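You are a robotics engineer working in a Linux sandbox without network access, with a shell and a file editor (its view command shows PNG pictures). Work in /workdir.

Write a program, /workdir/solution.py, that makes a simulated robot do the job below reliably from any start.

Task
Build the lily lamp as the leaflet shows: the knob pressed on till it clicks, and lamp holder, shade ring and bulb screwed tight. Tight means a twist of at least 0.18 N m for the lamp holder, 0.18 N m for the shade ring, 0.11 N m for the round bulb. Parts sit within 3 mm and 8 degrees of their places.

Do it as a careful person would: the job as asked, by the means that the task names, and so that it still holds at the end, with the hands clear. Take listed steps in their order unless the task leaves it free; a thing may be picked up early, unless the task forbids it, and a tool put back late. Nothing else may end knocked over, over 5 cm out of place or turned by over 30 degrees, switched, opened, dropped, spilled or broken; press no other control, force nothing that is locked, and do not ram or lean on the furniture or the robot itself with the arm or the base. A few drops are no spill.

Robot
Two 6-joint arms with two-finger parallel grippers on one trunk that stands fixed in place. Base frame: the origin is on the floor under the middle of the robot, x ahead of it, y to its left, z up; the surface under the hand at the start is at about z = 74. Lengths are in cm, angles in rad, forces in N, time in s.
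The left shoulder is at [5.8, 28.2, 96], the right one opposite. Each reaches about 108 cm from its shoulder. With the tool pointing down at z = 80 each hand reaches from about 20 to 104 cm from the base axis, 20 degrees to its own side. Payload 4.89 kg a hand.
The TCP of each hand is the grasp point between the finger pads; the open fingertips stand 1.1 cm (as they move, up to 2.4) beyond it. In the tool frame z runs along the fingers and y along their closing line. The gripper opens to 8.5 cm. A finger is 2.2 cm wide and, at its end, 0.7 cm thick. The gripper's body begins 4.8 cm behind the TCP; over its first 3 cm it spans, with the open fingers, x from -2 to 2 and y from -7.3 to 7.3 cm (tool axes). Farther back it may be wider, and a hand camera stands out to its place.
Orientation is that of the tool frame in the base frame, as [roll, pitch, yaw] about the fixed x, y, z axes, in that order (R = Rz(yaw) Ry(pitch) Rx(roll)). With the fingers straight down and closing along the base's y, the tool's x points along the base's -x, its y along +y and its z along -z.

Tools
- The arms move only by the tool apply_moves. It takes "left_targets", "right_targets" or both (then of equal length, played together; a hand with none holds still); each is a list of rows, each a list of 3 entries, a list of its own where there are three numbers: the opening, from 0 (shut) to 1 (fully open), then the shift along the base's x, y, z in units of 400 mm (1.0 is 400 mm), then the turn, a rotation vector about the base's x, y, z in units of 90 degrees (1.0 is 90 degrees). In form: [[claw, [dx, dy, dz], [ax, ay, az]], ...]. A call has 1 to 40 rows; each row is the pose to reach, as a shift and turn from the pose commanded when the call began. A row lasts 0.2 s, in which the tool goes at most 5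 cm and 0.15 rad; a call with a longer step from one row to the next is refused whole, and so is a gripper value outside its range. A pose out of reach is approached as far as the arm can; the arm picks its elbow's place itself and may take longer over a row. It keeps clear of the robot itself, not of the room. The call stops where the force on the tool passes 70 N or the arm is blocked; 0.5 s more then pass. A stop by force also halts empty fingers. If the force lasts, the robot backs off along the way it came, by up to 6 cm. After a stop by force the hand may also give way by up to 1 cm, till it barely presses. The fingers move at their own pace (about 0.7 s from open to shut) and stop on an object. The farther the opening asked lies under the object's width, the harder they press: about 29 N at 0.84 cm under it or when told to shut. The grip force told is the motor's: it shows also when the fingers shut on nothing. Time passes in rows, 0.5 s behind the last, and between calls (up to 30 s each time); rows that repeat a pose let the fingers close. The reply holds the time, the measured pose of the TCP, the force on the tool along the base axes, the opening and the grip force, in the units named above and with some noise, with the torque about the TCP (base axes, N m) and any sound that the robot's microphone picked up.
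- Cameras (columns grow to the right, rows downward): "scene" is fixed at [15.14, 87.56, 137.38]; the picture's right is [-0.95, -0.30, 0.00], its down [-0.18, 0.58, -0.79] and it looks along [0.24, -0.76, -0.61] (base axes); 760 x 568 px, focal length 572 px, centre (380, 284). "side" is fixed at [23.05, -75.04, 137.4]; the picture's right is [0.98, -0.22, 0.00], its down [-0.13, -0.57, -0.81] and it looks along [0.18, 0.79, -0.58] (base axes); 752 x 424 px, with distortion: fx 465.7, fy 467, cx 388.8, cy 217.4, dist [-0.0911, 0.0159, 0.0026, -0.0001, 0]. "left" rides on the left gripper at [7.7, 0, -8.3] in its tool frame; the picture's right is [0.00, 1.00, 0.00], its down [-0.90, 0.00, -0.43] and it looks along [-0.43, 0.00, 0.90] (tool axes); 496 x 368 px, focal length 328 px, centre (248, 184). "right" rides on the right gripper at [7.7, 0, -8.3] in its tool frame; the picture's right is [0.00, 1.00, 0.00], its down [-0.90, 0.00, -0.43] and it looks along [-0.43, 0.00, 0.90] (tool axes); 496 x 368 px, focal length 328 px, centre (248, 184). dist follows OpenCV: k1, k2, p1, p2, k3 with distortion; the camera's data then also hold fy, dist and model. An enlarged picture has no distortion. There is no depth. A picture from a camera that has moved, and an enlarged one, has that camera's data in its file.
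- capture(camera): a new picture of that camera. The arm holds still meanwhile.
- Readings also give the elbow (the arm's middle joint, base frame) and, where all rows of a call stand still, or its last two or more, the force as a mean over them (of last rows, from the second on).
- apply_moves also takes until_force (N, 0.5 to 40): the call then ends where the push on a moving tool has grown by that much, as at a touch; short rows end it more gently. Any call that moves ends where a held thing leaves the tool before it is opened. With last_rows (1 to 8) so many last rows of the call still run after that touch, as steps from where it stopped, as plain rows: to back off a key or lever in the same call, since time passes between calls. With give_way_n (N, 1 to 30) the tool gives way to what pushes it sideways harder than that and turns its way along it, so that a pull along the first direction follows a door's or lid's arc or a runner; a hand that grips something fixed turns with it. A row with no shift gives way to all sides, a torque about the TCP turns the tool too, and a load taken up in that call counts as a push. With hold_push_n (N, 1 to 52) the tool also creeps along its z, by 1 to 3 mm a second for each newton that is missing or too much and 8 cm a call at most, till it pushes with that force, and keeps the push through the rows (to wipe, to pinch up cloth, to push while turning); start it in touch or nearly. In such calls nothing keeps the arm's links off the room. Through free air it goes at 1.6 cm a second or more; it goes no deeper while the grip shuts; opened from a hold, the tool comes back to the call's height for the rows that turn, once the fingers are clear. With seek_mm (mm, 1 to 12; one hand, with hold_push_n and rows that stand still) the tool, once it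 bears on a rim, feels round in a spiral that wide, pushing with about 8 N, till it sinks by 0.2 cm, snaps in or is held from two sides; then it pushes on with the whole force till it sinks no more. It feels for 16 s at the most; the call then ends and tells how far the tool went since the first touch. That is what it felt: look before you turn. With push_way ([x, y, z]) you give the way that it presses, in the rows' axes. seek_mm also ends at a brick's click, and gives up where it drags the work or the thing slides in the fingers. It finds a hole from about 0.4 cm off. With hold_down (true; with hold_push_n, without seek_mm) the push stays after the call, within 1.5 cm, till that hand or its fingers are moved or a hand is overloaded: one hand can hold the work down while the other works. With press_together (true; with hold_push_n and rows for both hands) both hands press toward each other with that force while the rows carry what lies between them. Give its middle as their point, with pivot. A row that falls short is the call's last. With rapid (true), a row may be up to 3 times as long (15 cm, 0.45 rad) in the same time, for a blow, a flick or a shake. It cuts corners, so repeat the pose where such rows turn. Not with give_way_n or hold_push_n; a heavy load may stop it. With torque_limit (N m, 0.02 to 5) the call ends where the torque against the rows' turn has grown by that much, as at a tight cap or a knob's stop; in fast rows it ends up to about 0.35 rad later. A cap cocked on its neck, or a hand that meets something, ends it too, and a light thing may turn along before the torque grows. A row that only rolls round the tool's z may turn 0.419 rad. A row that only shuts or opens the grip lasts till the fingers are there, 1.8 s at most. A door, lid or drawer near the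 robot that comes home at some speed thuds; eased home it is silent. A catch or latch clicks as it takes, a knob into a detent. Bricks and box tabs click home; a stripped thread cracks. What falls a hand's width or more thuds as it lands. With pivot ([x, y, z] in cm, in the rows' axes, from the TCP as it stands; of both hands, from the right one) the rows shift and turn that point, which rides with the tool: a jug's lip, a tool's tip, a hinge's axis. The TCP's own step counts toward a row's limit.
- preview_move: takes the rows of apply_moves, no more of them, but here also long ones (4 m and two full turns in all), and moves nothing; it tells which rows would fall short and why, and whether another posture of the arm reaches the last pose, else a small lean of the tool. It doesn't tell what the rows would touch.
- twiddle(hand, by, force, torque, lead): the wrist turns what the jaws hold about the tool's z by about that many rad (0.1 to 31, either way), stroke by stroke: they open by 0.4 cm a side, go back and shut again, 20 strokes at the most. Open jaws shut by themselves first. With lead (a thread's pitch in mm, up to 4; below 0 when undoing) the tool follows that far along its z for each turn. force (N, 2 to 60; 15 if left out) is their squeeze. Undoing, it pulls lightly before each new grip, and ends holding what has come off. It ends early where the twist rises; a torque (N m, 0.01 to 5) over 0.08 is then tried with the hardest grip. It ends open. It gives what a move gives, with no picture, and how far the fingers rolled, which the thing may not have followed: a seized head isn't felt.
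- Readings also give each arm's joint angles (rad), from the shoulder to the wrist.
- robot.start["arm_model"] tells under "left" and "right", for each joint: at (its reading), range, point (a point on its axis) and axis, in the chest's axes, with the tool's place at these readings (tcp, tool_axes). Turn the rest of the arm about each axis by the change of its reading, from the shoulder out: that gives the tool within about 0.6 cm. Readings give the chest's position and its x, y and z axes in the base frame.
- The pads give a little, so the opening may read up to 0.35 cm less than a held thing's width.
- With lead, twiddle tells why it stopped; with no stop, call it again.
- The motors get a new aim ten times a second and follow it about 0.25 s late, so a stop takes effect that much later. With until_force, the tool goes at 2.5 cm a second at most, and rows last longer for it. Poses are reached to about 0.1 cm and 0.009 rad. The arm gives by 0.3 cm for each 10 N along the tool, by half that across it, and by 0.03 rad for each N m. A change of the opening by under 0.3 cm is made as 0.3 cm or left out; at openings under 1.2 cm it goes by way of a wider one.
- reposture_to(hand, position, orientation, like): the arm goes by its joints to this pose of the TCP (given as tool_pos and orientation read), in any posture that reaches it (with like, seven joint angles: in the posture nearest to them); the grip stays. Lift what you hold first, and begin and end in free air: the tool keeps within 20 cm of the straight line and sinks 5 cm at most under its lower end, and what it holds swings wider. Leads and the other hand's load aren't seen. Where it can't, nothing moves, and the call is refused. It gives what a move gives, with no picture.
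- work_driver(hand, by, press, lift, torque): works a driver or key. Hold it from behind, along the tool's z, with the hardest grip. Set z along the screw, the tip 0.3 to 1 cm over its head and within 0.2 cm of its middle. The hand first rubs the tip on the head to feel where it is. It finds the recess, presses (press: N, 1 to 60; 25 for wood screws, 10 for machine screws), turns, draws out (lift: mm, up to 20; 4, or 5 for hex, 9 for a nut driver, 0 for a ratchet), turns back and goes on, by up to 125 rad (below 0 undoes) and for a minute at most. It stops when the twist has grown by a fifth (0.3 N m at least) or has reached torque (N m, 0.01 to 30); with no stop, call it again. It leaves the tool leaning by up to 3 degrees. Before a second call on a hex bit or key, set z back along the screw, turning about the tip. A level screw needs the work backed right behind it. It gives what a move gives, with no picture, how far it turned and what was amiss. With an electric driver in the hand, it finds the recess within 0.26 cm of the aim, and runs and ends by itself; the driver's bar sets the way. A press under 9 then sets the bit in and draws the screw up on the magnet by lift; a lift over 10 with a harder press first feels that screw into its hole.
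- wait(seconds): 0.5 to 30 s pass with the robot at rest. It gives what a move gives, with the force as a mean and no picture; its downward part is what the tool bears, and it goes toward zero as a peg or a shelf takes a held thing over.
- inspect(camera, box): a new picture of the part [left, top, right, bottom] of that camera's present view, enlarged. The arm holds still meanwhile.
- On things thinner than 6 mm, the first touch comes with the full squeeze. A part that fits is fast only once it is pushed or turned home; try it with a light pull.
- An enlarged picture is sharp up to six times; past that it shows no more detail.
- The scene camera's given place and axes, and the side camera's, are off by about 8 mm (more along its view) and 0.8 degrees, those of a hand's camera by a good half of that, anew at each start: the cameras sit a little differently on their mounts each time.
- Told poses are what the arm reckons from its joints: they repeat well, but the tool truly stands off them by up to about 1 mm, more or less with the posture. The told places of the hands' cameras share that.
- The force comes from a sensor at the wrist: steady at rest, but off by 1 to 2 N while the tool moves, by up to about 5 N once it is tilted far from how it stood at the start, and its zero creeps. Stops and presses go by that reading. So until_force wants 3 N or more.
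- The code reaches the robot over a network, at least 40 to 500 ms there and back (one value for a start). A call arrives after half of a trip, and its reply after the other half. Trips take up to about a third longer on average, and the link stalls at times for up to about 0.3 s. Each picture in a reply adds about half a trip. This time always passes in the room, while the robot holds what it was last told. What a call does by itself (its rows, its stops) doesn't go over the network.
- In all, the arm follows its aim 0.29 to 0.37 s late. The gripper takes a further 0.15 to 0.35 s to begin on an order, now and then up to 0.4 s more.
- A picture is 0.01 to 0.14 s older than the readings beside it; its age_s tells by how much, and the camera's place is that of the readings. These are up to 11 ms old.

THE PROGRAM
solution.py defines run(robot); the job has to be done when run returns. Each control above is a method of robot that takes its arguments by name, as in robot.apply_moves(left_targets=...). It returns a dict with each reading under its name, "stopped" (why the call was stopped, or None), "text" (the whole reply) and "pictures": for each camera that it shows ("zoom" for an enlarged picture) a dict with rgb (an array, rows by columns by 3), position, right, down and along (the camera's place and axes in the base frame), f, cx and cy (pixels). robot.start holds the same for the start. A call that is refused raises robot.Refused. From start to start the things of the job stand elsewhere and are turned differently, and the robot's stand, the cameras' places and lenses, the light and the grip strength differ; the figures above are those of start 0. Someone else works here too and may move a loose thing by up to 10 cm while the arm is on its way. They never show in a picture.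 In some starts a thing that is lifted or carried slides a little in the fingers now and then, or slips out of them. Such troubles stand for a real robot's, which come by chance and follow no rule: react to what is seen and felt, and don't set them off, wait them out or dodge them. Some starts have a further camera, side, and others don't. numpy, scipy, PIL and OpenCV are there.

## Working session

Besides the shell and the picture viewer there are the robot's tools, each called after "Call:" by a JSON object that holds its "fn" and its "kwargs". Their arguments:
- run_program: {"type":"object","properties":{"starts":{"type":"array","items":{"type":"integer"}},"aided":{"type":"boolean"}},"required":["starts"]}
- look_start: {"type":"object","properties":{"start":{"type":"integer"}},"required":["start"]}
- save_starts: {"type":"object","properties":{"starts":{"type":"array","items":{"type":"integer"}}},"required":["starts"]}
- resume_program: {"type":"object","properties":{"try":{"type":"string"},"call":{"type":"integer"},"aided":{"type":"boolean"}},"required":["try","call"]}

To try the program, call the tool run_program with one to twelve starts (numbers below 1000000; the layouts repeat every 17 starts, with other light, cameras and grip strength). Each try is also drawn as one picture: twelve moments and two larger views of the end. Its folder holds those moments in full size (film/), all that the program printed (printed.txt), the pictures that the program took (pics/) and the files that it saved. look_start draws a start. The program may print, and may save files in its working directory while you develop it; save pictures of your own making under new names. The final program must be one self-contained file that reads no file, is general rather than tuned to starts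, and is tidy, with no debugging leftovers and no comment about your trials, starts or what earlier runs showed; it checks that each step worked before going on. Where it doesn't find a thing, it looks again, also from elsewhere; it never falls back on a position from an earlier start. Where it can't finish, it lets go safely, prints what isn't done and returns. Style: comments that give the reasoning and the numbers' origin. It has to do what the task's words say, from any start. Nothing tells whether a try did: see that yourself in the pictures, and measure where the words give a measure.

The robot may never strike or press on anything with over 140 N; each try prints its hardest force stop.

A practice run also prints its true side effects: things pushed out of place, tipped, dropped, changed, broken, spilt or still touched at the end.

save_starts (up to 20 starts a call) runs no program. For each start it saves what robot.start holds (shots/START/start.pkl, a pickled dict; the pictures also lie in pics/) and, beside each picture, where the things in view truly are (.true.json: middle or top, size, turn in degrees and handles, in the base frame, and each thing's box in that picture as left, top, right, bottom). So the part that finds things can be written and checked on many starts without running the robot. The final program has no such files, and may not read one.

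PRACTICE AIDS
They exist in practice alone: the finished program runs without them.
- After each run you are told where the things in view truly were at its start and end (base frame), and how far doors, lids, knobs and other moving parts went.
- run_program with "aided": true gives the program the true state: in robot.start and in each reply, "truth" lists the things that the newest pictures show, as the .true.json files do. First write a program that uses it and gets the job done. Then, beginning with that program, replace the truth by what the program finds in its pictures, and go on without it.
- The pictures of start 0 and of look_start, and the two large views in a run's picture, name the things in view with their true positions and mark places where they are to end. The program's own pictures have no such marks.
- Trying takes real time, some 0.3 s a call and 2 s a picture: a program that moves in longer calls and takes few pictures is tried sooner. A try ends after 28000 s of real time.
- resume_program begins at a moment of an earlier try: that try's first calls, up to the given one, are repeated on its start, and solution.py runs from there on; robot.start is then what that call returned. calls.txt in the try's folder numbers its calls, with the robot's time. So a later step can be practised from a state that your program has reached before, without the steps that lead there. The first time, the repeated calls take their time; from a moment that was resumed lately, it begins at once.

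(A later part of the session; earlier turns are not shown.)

View /workdir/v/a.png

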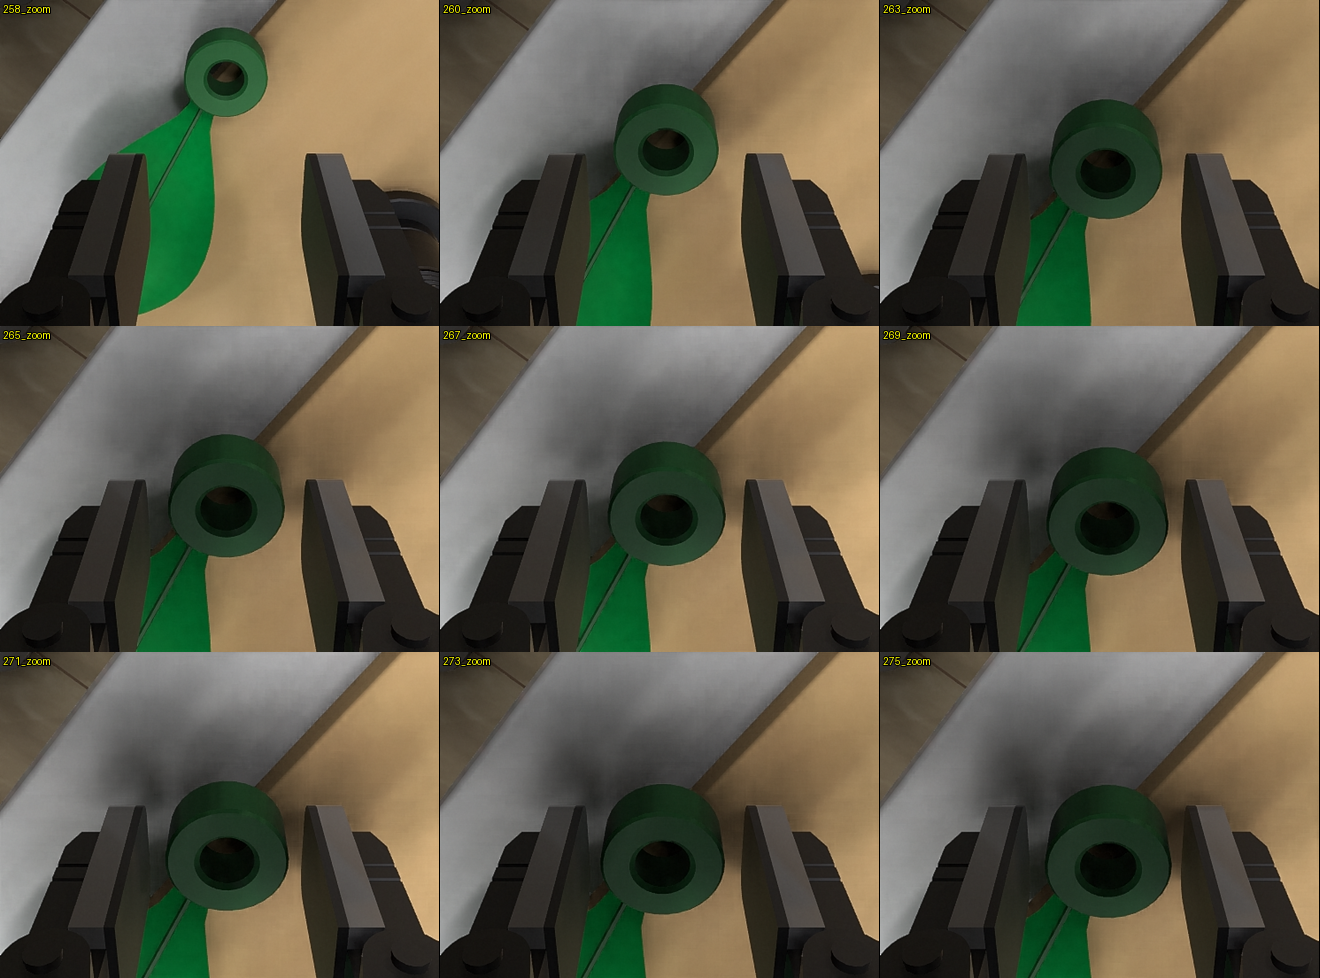

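```bash
cd /workdir && wc -l dev/src/* && cat dev/src/00_head* dev/src/10_shapes* dev/src/12_parts*
```

```text
   110 dev/src/00_head.py
    86 dev/src/10_shapes.py
   107 dev/src/12_parts.py
    43 dev/src/15_hand.py
   224 dev/src/20_arm.py
   216 dev/src/30_edges.py
   246 dev/src/40_find.py
    82 dev/src/45_lamp.py
   227 dev/src/50_plan.py
    50 dev/src/55_load.py
   328 dev/src/60_bench.py
   404 dev/src/70_build.py
  2123 total
"""Builds the lily lamp of the leaflet with two arms and their hand cameras.

Every part has a measured shape model. The hand cameras find the parts by fitting
these models to the edges in their pictures; a planner then picks a hand and a grip
that can both take a part and bring it home without touching anything else. What the
hand holds is measured again before it goes onto the lamp, and each step is checked
by feel and in a picture before the next begins.

Lengths are in cm, angles in rad, forces in N. A pose is a 4 x 4 matrix.
"""
import contextlib
import functools
import itertools

import cv2
import numpy as np
from scipy.spatial import cKDTree
from scipy.spatial.transform import Rotation

UP = np.array([0.0, 0.0, 1.0])
DEG = np.pi / 180
TURN = 2 * np.pi


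class Setback(Exception):
    """A step went wrong in a way that a new look and a new try may mend."""


class OutOfReach(Setback):
    """An arm can't get to a pose; it has touched nothing."""


# Pictures that show nothing of what they should can leave a fit without data; numpy then raises a ValueError.
MISHAPS = Setback, ValueError


# --------------------------------------------------------------------------- poses

def rot(vector):
    """Rotation matrix of a rotation vector."""
    return cv2.Rodrigues(np.asarray(vector, float))[0]


def rotvec(matrix):
    return Rotation.from_matrix(matrix[:3, :3]).as_rotvec()


def pose(place=(0, 0, 0), axes=None):
    T = np.eye(4)
    T[:3, 3] = place
    if axes is not None:
        T[:3, :3] = axes
    return T


def shift(x=0.0, y=0.0, z=0.0):
    return pose((x, y, z))


def spin(x=0.0, y=0.0, z=0.0):
    return pose(axes=rot((x, y, z)))


def inverse(T):
    return pose(-T[:3, :3].T @ T[:3, 3], T[:3, :3].T)


def carry(T, points):
    """Points given in the frame T, told in the frame that T itself is given in."""
    return np.asarray(points, float) @ T[:3, :3].T + T[:3, 3]


def norm(v):
    return np.linalg.norm(v, axis=-1)


def unit(v):
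    return v / np.maximum(norm(v), 1e-9)[..., None]


def wrap(angle, period=TURN):
    return (angle + period / 2) % period - period / 2


def between(a, b):
    """The shortest rotation vector that takes direction a to direction b."""
    axis = np.cross(a, b)
    return unit(axis) * np.arctan2(norm(axis), a @ b)


def tilt_of(T):
    return np.arccos(np.clip(T[2, 2], -1, 1))


def yaw_of(T):
    """The turn about the upright that is left when the tilt is taken out."""
    return np.arctan2(T[1, 0] - T[0, 1], T[0, 0] + T[1, 1])


def upright(place, yaw=0.0):
    return pose(place, rot((0, 0, yaw)))


def raised(T, height):
    return shift(z=max(0.0, height - T[2, 3])) @ T


# The tool with its fingers straight down and closing along y; its camera is towards -x.
FINGERS_DOWN = spin(y=np.pi)


# -------------------------------------------------------------------------- shapes

class Shape:
    """A mesh of four-cornered faces, made of grids of points (rows x columns x 3)."""

    def __init__(self, grids):
        points, faces = [], []
        for grid in grids:
            index = sum(map(len, points)) + np.arange(grid.shape[0] * grid.shape[1]).reshape(grid.shape[:2])
            faces.append(np.stack([index[:-1, :-1], index[:-1, 1:], index[1:, 1:], index[1:, :-1]], -1).reshape(-1, 4))
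            points.append(grid.reshape(-1, 3))
        self.points, merged = np.unique(np.round(np.vstack(points), 5) + 0.0, axis=0, return_inverse=True)
        self.faces = merged.ravel()[np.vstack(faces)]
        self.corners = self.points[self.faces]
        self.normals = unit(np.cross(self.corners[:, 2] - self.corners[:, 0], self.corners[:, 3] - self.corners[:, 1]))
        self.triangles = np.vstack([self.corners[:, :3], self.corners[:, [0, 2, 3]]])
        self.middle = (self.points.min(0) + self.points.max(0)) / 2
        self.radius = norm(self.points - self.middle).max()
        sides = {}
        for number, face in enumerate(self.faces):
            for a, b in zip(face, np.roll(face, 1)):
                if a != b:
                    sides.setdefault((min(a, b), max(a, b)), []).append(number)
        self.edges = np.array(list(sides))
        self.beside = np.array([(faces[0], faces[-1]) for faces in sides.values()])
        bend = (self.normals[self.beside[:, 0]] * self.normals[self.beside[:, 1]]).sum(1)
        # Free rims and creases of over 35 degrees show from any side; other edges only as outline.
        self.sharp = (self.beside[:, 0] == self.beside[:, 1]) | (bend < np.cos(35 * DEG))
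        self.clouds = {}

    def cloud(self, spacing):
        """Points all over the surface, about so far apart."""
        if spacing not in self.clouds:
            patches = []
            for a, b, c, d in self.corners:
                u, v = (np.linspace(0, 1, int(length / spacing * 1.4) + 2)
                        for length in (max(norm(b - a), norm(c - d)), max(norm(d - a), norm(c - b))))
                near, far = a + u[:, None] * (b - a), d + u[:, None] * (c - d)
                patches.append((near + v[:, None, None] * (far - near)).reshape(-1, 3))
            points = np.vstack(patches)
            self.clouds[spacing] = points[np.unique(np.round(points / spacing), axis=0, return_index=True)[1]]
        return self.clouds[spacing]

    def lines(self, eye, spacing):
        """Points, with their directions, on the edges that an eye at this place may see."""
        facing = ((self.corners[:, 0] - eye) * self.normals).sum(1) > 0
        edges = self.edges[self.sharp | (facing[self.beside[:, 0]] != facing[self.beside[:, 1]])]
        start, way = self.points[edges[:, 0]], self.points[edges[:, 1]] - self.points[edges[:, 0]]
        ends = np.cumsum(norm(way))
        at = np.arange(spacing / 2, ends[-1], spacing)
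        which = np.searchsorted(ends, at)
        share = 1 - (ends[which] - at) / norm(way)[which]
        return start[which] + share[:, None] * way[which], unit(way[which])


def turned(profile, place=(0, 0, 0), sides=32):
    """The grid of a body of revolution with this profile of (radius, height)."""
    radius, height = np.array(profile, float).T[:, :, None]
    angle = np.linspace(0, TURN, sides + 1)
    return np.stack([radius * np.cos(angle), radius * np.sin(angle), height + 0 * angle], -1) + place


def tube(radius, height, bore, mouth):
    """The grid of a hub or sleeve, whose bore is chamfered out to mouth at both ends."""
    cut = mouth - bore
    return turned([(mouth, 0), (radius, 0), (radius, height), (mouth, height),
                   (bore, height - cut), (bore, cut), (mouth, 0)])


def petals(count, rows):
    """Grids of petals; a row is the distance from the axis, the half width there, and
    the heights of the rim and of the midrib."""
    reach, width, rim, rib = np.array(rows, float).T[:, :, None]
    across = np.linspace(-1, 1, 5)
    grid = np.stack([reach + 0 * across, width * across, rib + (rim - rib) * across ** 2], -1)
    return [carry(spin(z=TURN * i / count), grid) for i in range(count)]


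def block(low, high):
    """The grids of a box."""
    (x0, y0, z0), (x1, y1, z1) = low, high
    ring = [(x0, y0), (x1, y0), (x1, y1), (x0, y1), (x0, y0)]
    return [np.array([[(x, y, z) for x, y in ring] for z in (z0, z1)], float)] + [
        np.array([[(x, y, z) for x in (x0, x1)] for y in (y0, y1)], float) for z in (z0, z1)]


# --------------------------------------------------------------------------- parts

class Kind:
    """What is known of a kind of part. Its frame has the origin in the middle of its
    underside, z along its axis and x along a petal."""

    def __init__(self, name, grids, paints, period=0.0, reversible=False, painted=(0, np.inf),
                 tilts=(0, 18, 36, 144, 162, 180), lying=0):
        self.name, self.shape = name, Shape(grids)
        self.paints, self.painted = paints, painted     # its materials, and between which heights
        self.tilts = np.array(tilts) * DEG              # how it can rest, the usual way first
        self.lying = lying * DEG        # its tilt when it lies on flat ground, if it can
        self.period = period            # the turn after which it looks the same; 0 if it is round
        self.reversible = reversible    # the same either way up
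        self.height = grids[0][..., 2].max()            # of its body or hub

    def coloured(self, spacing):
        """Points all over the surface that has the part's own colour."""
        cloud = self.shape.cloud(round(spacing, 2))
        return cloud[(cloud[:, 2] >= self.painted[0]) & (cloud[:, 2] <= self.painted[1])]


class Thing:
    """A part and where it is. A threaded part is on the lamp, but not yet as it should be."""

    def __init__(self, kind, T, threaded=False):
        self.kind, self.pose, self.threaded = kind, T, threaded

    @property
    def middle(self):
        return carry(self.pose, self.kind.shape.middle)

    @property
    def model(self):
        return self.kind.shape, self.pose

    def cloud(self, spacing=0.3):
        return carry(self.pose, self.kind.shape.cloud(spacing))

    def swivelled(self, turn):
        """The same part, turned about its middle by a rotation vector."""
        return Thing(self.kind, pose(self.middle, rot(turn)) @ pose(-self.middle) @ self.pose)


# All sizes were fitted to close pictures of the parts, to about 0.2 mm for the round bodies.
FOOT_RADIUS, FOOT_TOP, ROD_RADIUS, ROD_TOP = 6.38, 2.2, 0.485, 14.97
SHAFT, SHAFT_LENGTH = np.array([3.4, -2.6, FOOT_TOP]), 1.0
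GLOBE_HEIGHT, GLOBE_RADIUS = 4.61, 2.055
WHORL_HUB = tube(2.05, 1.17, 1.40, 1.50)

FOOT = Kind("lamp foot", [
    turned([(0, 0), (6.28, 0), (FOOT_RADIUS, 0.1)]
           + [(6.03 + 0.35 * np.cos(a), FOOT_TOP - 0.35 + 0.35 * np.sin(a)) for a in np.linspace(0, np.pi / 2, 5)]
           + [(0, FOOT_TOP)], sides=64),
    turned([(ROD_RADIUS, FOOT_TOP), (ROD_RADIUS, ROD_TOP - 0.1), (0.41, ROD_TOP), (0, ROD_TOP)], sides=16),
    turned([(0.265, 0), (0.265, SHAFT_LENGTH - 0.04), (0.25, SHAFT_LENGTH), (0, SHAFT_LENGTH)], SHAFT, 16)],
    ["olive"], TURN, painted=(0, FOOT_TOP), tilts=[0])
KNOB = Kind("knob", [turned([(0, 1), (0.28, 1), (0.28, 0.1), (0.4, 0), (1.0, 0), (1.11, 0.1), (1.11, 1.02),
                             (1.055, 1.04), (1.045, 1.495), (1.005, 1.59), (0, 1.59)])],
            ["brass"], tilts=(0, 18, 36, 90, 162, 180), lying=90)
SLEEVE = Kind("sleeve", [tube(1.09, 2.78, 0.533, 0.634)], ["dark green"],
              reversible=True, tilts=(0, 25, 65, 90), lying=90)
LEAF = Kind("leaf", [tube(1.185, 1.16, 0.52, 0.633)] + petals(1, [
    (1.08, 0.42, 0.26, 0.54), (1.57, 0.39, 0.47, 0.70), (2.06, 0.57, 0.68, 0.86), (2.71, 1.04, 0.99, 1.06),
    (3.53, 1.61, 1.38, 1.32), (4.51, 2.08, 1.85, 1.62), (5.57, 2.26, 2.26, 1.90), (6.64, 2.06, 2.48, 2.09),
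    (7.62, 1.58, 2.50, 2.17), (8.35, 1.03, 2.43, 2.17), (8.92, 0.47, 2.32, 2.15), (9.25, 0.03, 2.23, 2.23)]),
    ["green", "dark green"], TURN)
CALYX = Kind("calyx", [tube(1.29, 1.16, 0.53, 0.635)] + petals(5, [
    (1.19, 0.41, 0.12, 0.32), (1.44, 0.39, 0.15, 0.34), (1.69, 0.48, 0.19, 0.37), (2.03, 0.70, 0.24, 0.39),
    (2.45, 0.96, 0.30, 0.42), (2.95, 1.19, 0.38, 0.45), (3.49, 1.26, 0.44, 0.49), (4.04, 1.15, 0.49, 0.55),
    (4.54, 0.89, 0.52, 0.57), (4.92, 0.59, 0.55, 0.57), (5.21, 0.26, 0.56, 0.57), (5.38, 0.03, 0.57, 0.57)]),
    ["green", "dark green"], TURN / 5)
HOLDER = Kind("lamp holder", [turned([(0, 1), (0.45, 1), (0.45, 0.12), (0.57, 0), (2.09, 0), (2.09, 0.58),
                                      (1.36, 0.58), (1.36, 4.84), (1.30, 4.92), (0.82, 4.92), (0.72, 4.8),
                                      (0.72, 3.5), (0, 3.5)])], ["black"], tilts=(0, 18, 80, 100, 180), lying=100)
LARGE = Kind("large whorl", [WHORL_HUB] + petals(6, [
    (1.95, 0.56, 0.21, 0.31), (2.44, 0.52, 0.26, 0.31), (2.94, 0.73, 0.34, 0.34), (3.60, 1.35, 0.52, 0.39),
    (4.43, 2.21, 0.84, 0.52), (5.42, 2.93, 1.32, 0.76), (6.49, 3.20, 1.85, 1.16), (7.56, 2.99, 2.33, 1.70),
    (8.55, 2.40, 2.77, 2.25), (9.30, 1.65, 3.11, 2.75), (9.88, 0.78, 3.40, 3.25), (10.21, 0.03, 3.60, 3.60)]),
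    ["deep pink"], TURN / 6)
MEDIUM = Kind("medium whorl", [WHORL_HUB] + petals(6, [
    (1.95, 0.59, 0.25, 0.24), (2.35, 0.54, 0.25, 0.25), (2.75, 0.65, 0.29, 0.26), (3.29, 1.08, 0.41, 0.31),
    (3.96, 1.74, 0.68, 0.41), (4.76, 2.39, 1.14, 0.63), (5.63, 2.78, 1.75, 1.02), (6.50, 2.75, 2.39, 1.60),
    (7.30, 2.30, 3.01, 2.36), (7.90, 1.65, 3.53, 3.11), (8.37, 0.83, 3.96, 3.80), (8.64, 0.03, 4.25, 4.25)]),
    ["pale pink"], TURN / 6)
SMALL = Kind("small whorl", [WHORL_HUB] + petals(6, [
    (1.95, 0.59, 0.30, 0.23), (2.26, 0.54, 0.28, 0.24), (2.57, 0.59, 0.29, 0.25), (2.98, 0.79, 0.35, 0.28),
    (3.49, 1.24, 0.49, 0.33), (4.11, 1.77, 0.79, 0.45), (4.78, 2.20, 1.33, 0.70), (5.45, 2.43, 2.08, 1.20),
    (6.06, 2.23, 2.89, 1.99), (6.52, 1.70, 3.58, 2.87), (6.88, 0.94, 4.17, 3.72), (7.09, 0.03, 4.55, 4.55)]),
    ["white"], TURN / 6)
WHORLS = LARGE, MEDIUM, SMALL
RING = Kind("shade ring", [tube(2.08, 1.185, 1.417, 1.52)], ["black"], reversible=True, tilts=(0, 18, 36, 90))
BULB = Kind("bulb", [turned([(0, 0), (0.39, 0), (0.67, 0.32), (0.67, 1.59), (0.91, 1.6), (0.965, 2.39), (1.353, 2.96)]
                            + [(GLOBE_RADIUS * np.cos(a), GLOBE_HEIGHT + GLOBE_RADIUS * np.sin(a))
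                               for a in np.linspace(-0.5, np.pi / 2, 10)])],
            ["cream"], painted=(1.6, np.inf), tilts=(71, 0, 57, 85), lying=71)

# The wooden board under the parts, with two pegs and a stand for the bulb. Its frame has
# the origin in the middle of its top. The heights were found by touch.
TABLE_LEVEL, BOARD_LEVEL = 74.0, 74.9
BOARD_HALF = np.array([17.5, 43.0])
BOARD = Shape(block((*-BOARD_HALF, TABLE_LEVEL - BOARD_LEVEL), (*BOARD_HALF, 0)))
STAND = Kind("bulb stand", [tube(1.6, 1.5, 0.75, 0.76)], ["wood"])
PEG = Kind("peg", [turned([(0.45, 0), (0.45, 1.5), (0, 1.5)], sides=12)], ["wood"])
STAND_PLACE = shift(-12.5, -25)
FIXTURES = [(STAND, STAND_PLACE), (PEG, shift(-13.5, 28.5)), (PEG, shift(-13.5, 40.5))]
```

```bash
cd /workdir && cat dev/src/15_hand* dev/src/20_arm*
```

```text
# --------------------------------------------------------------------- the gripper

def tip_reach(gap):
    """How far the fingertips stand beyond the TCP; found by touching the board at these gaps."""
    return float(np.interp(gap, [0, 2.2, 3.2, 4.2, 5.5, 8.5], [2.40, 2.42, 2.33, 2.21, 2.0, 1.1]))


def finger_boxes(gap):
    """Boxes (low corner, high corner) round the fingers in the tool's frame, measured in
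    pictures of one hand taken by the other: pad, its backing, the joint and the links."""
    y, tip = gap / 2, tip_reach(gap)
    one = [((-1.1, y, tip - 3.75), (1.1, y + 0.66, tip)),
           ((-0.75, y + 0.6, tip - 3.8), (0.75, y + 1.32, tip - 0.65)),
           ((-1.4, y, tip - 5.5), (1.4, y + 2.9, tip - 3.75)),
           ((-1.9, 0.4 * y + 0.6, -5.5), (1.9, 0.7 * y + 4.2, tip - 5.4))]
    return one + [((x0, -y1, z0), (x1, -y0, z1)) for (x0, y0, z0), (x1, y1, z1) in one]


def body_boxes(gap):
    wide = 5.9 + 0.165 * gap
    return [((-2, -wide, -10.1), (2, wide, -4.8)),          # body
            ((-3.75, -3.75, -17), (3.75, 3.75, -10.1)),     # its round end
            ((-4.5, -4.5, -29), (4.5, 4.5, -17)),           # wrist
            ((-5.7, -1.5, -12), (-3.5, 1.5, -8.3)),         # connector
            ((3.5, -1.3, -12.5), (7, 1.3, -9)),             # camera's stalk
            ((6.6, -1.3, -11.3), (10, 1.3, -7.9))]          # camera


@functools.lru_cache(maxsize=64)
def hand_shape(gap, whole=False):
    """The fingers, or the whole hand, as a screen for a camera; a millimetre too large,
    so that their own edges aren't taken for those of a part."""
    return Shape([grid for low, high in finger_boxes(gap) + body_boxes(gap) * whole
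                  for grid in block(np.subtract(low, 0.1), np.add(high, 0.1))])


@functools.lru_cache(maxsize=64)
def hand_boxes(gap):
    """The middles and half sizes of boxes round the whole hand; the first four are the fingertips."""
    fingers = finger_boxes(gap)
    boxes = np.array(fingers[:2] + fingers[4:6] + fingers[2:4] + fingers[6:] + body_boxes(gap), np.float32)
    return boxes.mean(1), (boxes[:, 1] - boxes[:, 0]) / 2

# ---------------------------------------------------------------------------- arms

# Link lengths and joint ranges, as robot.start["arm_model"] gives them for the right arm;
# the left arm is its mirror image. The ranges are cut short by a margin, and to where
# preview_move finds the elbow clear of the trunk and the hand clear of the forearm.
ARM_BASE = np.array([6.0, -42.0, 96.0])
UPPER_ARM, FOREARM, SIDE_STEP, WRIST_STEP, HAND_LENGTH = 42.5, 39.2, 13.4, 10.0, 24.2
JOINT_LOW = np.array([-2.8, -0.72, 0.3, -1.05, 0.55, -2.97])
JOINT_HIGH = np.array([2.8, 1.85, 2.70, 4.65, 2.5, 2.97])
# Where the tool waits while the other arm works, and the first two joints there.
PARKING, PARKED_JOINTS = np.array([42.0, -58.0, 112.0]), (-0.765, -0.29)
# Balls round these points of the tool and round the wrist's joints keep the hand as far
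# from the axis of an upper arm as preview_move wants it.
HAND_POINTS, HAND_BALL = np.array([(0, 0, 0), (0, 0, -12), (6, 0, -9.5)]), 15.0
FARTHEST_ACROSS = 33.0      # farther to the other side, such a ball meets the other hand

FULL_GAP = 8.5
ROW_STEP, ROW_TURN, ROW_ROLL = 4.5, 0.14, 0.40   # a tenth under what a row may do
MAX_ROWS = 40


def upper_arm(q1, q2):
    """The two ends of the right upper arm's axis."""
    out, across = np.array([np.cos(q1), np.sin(q1), 0]), np.array([-np.sin(q1), np.cos(q1), 0])
    return ARM_BASE + SIDE_STEP * across + np.outer((0, UPPER_ARM), np.sin(q2) * out + np.cos(q2) * UP)


def distance_to_line(points, a, b):
    share = np.clip((points - a) @ (b - a) / norm(b - a) ** 2, 0, 1)
    return norm(points - a - share[:, None] * (b - a)).min()


class Arm:
    """One arm: its readings, its inverse kinematics and its moves."""

    def __init__(self, link, side):
        self.link, self.side = link, side
        self.sign = 1.0 if side == "right" else -1.0
        self.mirror = np.array([1.0, self.sign, 1.0])
        self.base = ARM_BASE * self.mirror
        self.opening = 0.0 if self.read("grasp_force") > 5 else min(self.gap, FULL_GAP)

    def read(self, name):
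        return np.array(self.link.readings[f"{self.side}_{name}"])

    @property
    def pose(self):
        return pose(self.read("tool_pos"), Rotation.from_euler("xyz", self.read("orientation")).as_matrix())

    @property
    def gap(self):
        return float(self.read("finger_gap"))

    @property
    def roll(self):
        """The last joint, counted positive about the tool's z."""
        return self.sign * self.read("joint angles")[6]

    def solve(self, T):
        """Joint angles (elbow up) for a tool pose, and the places of the wrist's middle,
        of the joint before it and of the forearm's end; None where the arm is too short."""
        x, y, z = T[:3, :3].T * self.mirror
        wrist = T[:3, 3] * self.mirror - HAND_LENGTH * z - ARM_BASE
        radius = np.hypot(wrist[0], wrist[1])
        if radius <= SIDE_STEP:
            return None
        q1 = np.arctan2(wrist[1], wrist[0]) - np.arcsin(SIDE_STEP / radius)
        out, across = np.array([np.cos(q1), np.sin(q1), 0]), np.array([-np.sin(q1), np.cos(q1), 0])
        q5 = np.arccos(np.clip(z @ across, -1, 1))
        step = unit((z @ out) * UP - z[2] * out)
        knuckle = wrist - WRIST_STEP * step
        a, b = knuckle @ out, knuckle[2]
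        bend = (a * a + b * b - UPPER_ARM ** 2 - FOREARM ** 2) / (2 * UPPER_ARM * FOREARM)
        if abs(bend) >= 1:
            return None
        q3 = np.arccos(bend)
        q2 = np.arctan2(a, b) - np.arctan2(FOREARM * np.sin(q3), UPPER_ARM + FOREARM * bend)
        q4 = (q2 + q3 + np.pi / 2 - np.arctan2(step @ out, step[2]) + 1.3) % TURN - 1.3
        q6 = np.arctan2(step @ y, -step @ x)
        places = (np.array([wrist, knuckle, knuckle - SIDE_STEP * across]) + ARM_BASE) * self.mirror
        return np.array([q1, q2, q3, q4, q5, q6]), places

    def reaches(self, T):
        """Whether the joints allow T, with the hand clear of its own upper arm and of the waiting arm."""
        found = self.solve(T)
        if found is None or np.any((found[0] < JOINT_LOW) | (found[0] > JOINT_HIGH)):
            return False
        hand = np.vstack([carry(T, HAND_POINTS), found[1][:2]]) * self.mirror
        arms = upper_arm(*found[0][:2]), upper_arm(*PARKED_JOINTS) * [1, -1, 1]
        return hand[:, 1].max() < FARTHEST_ACROSS and all(distance_to_line(hand, *ends) > HAND_BALL for ends in arms)

    def roll_at(self, T):
        found = self.solve(T)
        if found is None:
            raise OutOfReach(f"the {self.side} arm is too short")
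        return found[0][5]

    def rolled(self, T, roll):
        """The pose T, turned about the tool's z till the last joint stands at roll."""
        return T @ spin(z=roll - self.roll_at(T))

    # ---- paths: lists of poses, a row apart

    @staticmethod
    def eased(rows):
        """Shares of a way that takes so many rows at full pace; half pace at its ends
        keeps the arm from overshooting."""
        pace = np.ones(int(np.ceil(rows + 1 + 1e-6)))
        pace[[0, -1]] = 0.5
        return np.cumsum(pace) / pace.sum()

    def line(self, A, B, step=ROW_STEP, turn=ROW_TURN):
        way, twist = B[:3, 3] - A[:3, 3], rotvec(B @ inverse(A))
        return [pose(A[:3, 3] + u * way, rot(u * twist) @ A[:3, :3])
                for u in self.eased(max(norm(way) / step, norm(twist) / turn))]

    def arc(self, A, B):
        """A way from A to B that bends round the arm's base, near which the tool can't go,
        and on which the last joint runs evenly, so never into its stop. None if out of reach."""
        ends = [T[:3, 3] - self.base for T in (A, B)]
        a, b = (np.array([np.hypot(p[0], p[1]), np.arctan2(p[1], p[0]), p[2]]) for p in ends)
        lean = between(A[:3, 2], B[:3, 2])
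        if self.solve(A) is None or self.solve(B) is None:
            return None
        first, last = self.roll_at(A), self.roll_at(B)

        def at(u):
            radius, bearing, height = a + u * (b - a)
            T = pose(self.base + [radius * np.cos(bearing), radius * np.sin(bearing), height],
                     rot(u * lean) @ A[:3, :3])
            return self.rolled(T, first + u * (last - first)) if self.solve(T) else None

        coarse = [at(u) for u in np.linspace(0, 1, 9)]
        if any(T is None for T in coarse):
            return None
        rows = 8.4 * max(max(norm(Q[:3, 3] - P[:3, 3]) / ROW_STEP, norm(rotvec(Q @ inverse(P))) / ROW_TURN)
                         for P, Q in zip(coarse, coarse[1:]))
        path = [at(u) for u in self.eased(rows)]
        return None if any(T is None for T in path) else path

    def climbs(self, T, height):
        """Ways from T up to a height. The first is straight. Far out and close in the arm
        can't do that, so the second rises a little and swings upright to where it moves freely."""
        out, low = (T[:3, 3] - self.base) * [1, 1, 0], shift(z=5) @ T
        easy = pose(self.base * [1, 1, 0] + unit(out) * np.clip(norm(out), 45, 66) + height * UP,
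                    rot(between(T[:3, 2], -UP)) @ T[:3, :3])
        swing = self.solve(easy) and self.arc(low, self.rolled(easy, self.roll_at(T)))
        return [(self.line(T, raised(T, height)), [])] + ([(self.line(T, low), swing)] if swing else [])

    # ---- moves

    def play(self, path, **options):
        """Runs a path with the present opening. Tells why it stopped early, or None."""
        claw = float(np.clip(self.opening / FULL_GAP, 0, 1))
        for first in range(0, len(path), MAX_ROWS):
            here = self.pose
            rows = [[claw, ((T[:3, 3] - here[:3, 3]) / 40).tolist(),
                     (rotvec(T @ inverse(here)) / (np.pi / 2)).tolist()] for T in path[first:first + MAX_ROWS]]
            reply = self.link.call("apply_moves", **{f"{self.side}_targets": rows}, **options)
            if reply["stopped"]:
                return reply["stopped"]
        return None

    def follow(self, path):
        """A move through free air, which has to arrive. Rows count from the commanded pose,
        which a push may have left a centimetre or two off the measured one; a second move mends that."""
        stopped = self.play(path)
        if not stopped and 0.25 < norm(self.pose[:3, 3] - path[-1][:3, 3]) < 2.5:
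            stopped = self.play(self.line(self.pose, path[-1]))
        if stopped:
            raise Setback(f"the {self.side} arm didn't get through: {stopped}")
        if norm(self.pose[:3, 3] - path[-1][:3, 3]) > 0.5:
            raise OutOfReach(f"the {self.side} arm fell short")

    def go(self, T, step=ROW_STEP):
        self.follow(self.line(self.pose, T, step))

    def swing(self, T):
        path = self.arc(self.pose, T)
        if path is None:
            raise OutOfReach(f"the {self.side} arm is too short")
        self.follow(path)

    def feel(self, rise, force, step):
        """Moves straight up or down till the push has grown by force; tells whether it has."""
        return self.play(self.line(self.pose, shift(z=rise) @ self.pose, step), until_force=force) is not None

    def seek(self, force):
        """Feels round on a rim till the held part sinks, then pushes it down with force."""
        self.play([self.pose] * 3, hold_push_n=force, seek_mm=4, push_way=[0, 0, -1])

    def set_fingers(self, opening):
        """A row that only works the grip lasts till the fingers are there."""
        self.opening = opening
        claw = float(np.clip(opening / FULL_GAP, 0, 1))
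        self.link.call("apply_moves", **{f"{self.side}_targets": [[claw, [0, 0, 0], [0, 0, 0]]] * 2})

    def twist(self, angle, pace=ROW_ROLL, **options):
        """Rolls the tool about its own z."""
        count = int(np.ceil(abs(angle) / pace))
        axis, claw = self.pose[:3, 2], float(np.clip(self.opening / FULL_GAP, 0, 1))
        rows = [[claw, [0, 0, 0], (axis * angle * (i + 1) / count / (np.pi / 2)).tolist()] for i in range(count)]
        return self.link.call("apply_moves", **{f"{self.side}_targets": rows}, **options)["stopped"]


class Link:
    """The line to the robot; it keeps the newest readings, which picture replies lack."""

    def __init__(self, robot):
        self.robot = robot
        self.readings = robot.start if "left_tool_pos" in robot.start else robot.wait(seconds=0.5)
        self.clicked = False    # whether a snap has been heard since this was last reset

    def call(self, name, **arguments):
        try:
            reply = getattr(self.robot, name)(**arguments)
        except self.robot.Refused as refusal:
            raise Setback(f"{name} was refused: {refusal}") from refusal
        if "left_tool_pos" in reply:
            self.readings = reply
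        self.clicked |= "snap" in str(reply.get("heard"))
        return reply
```

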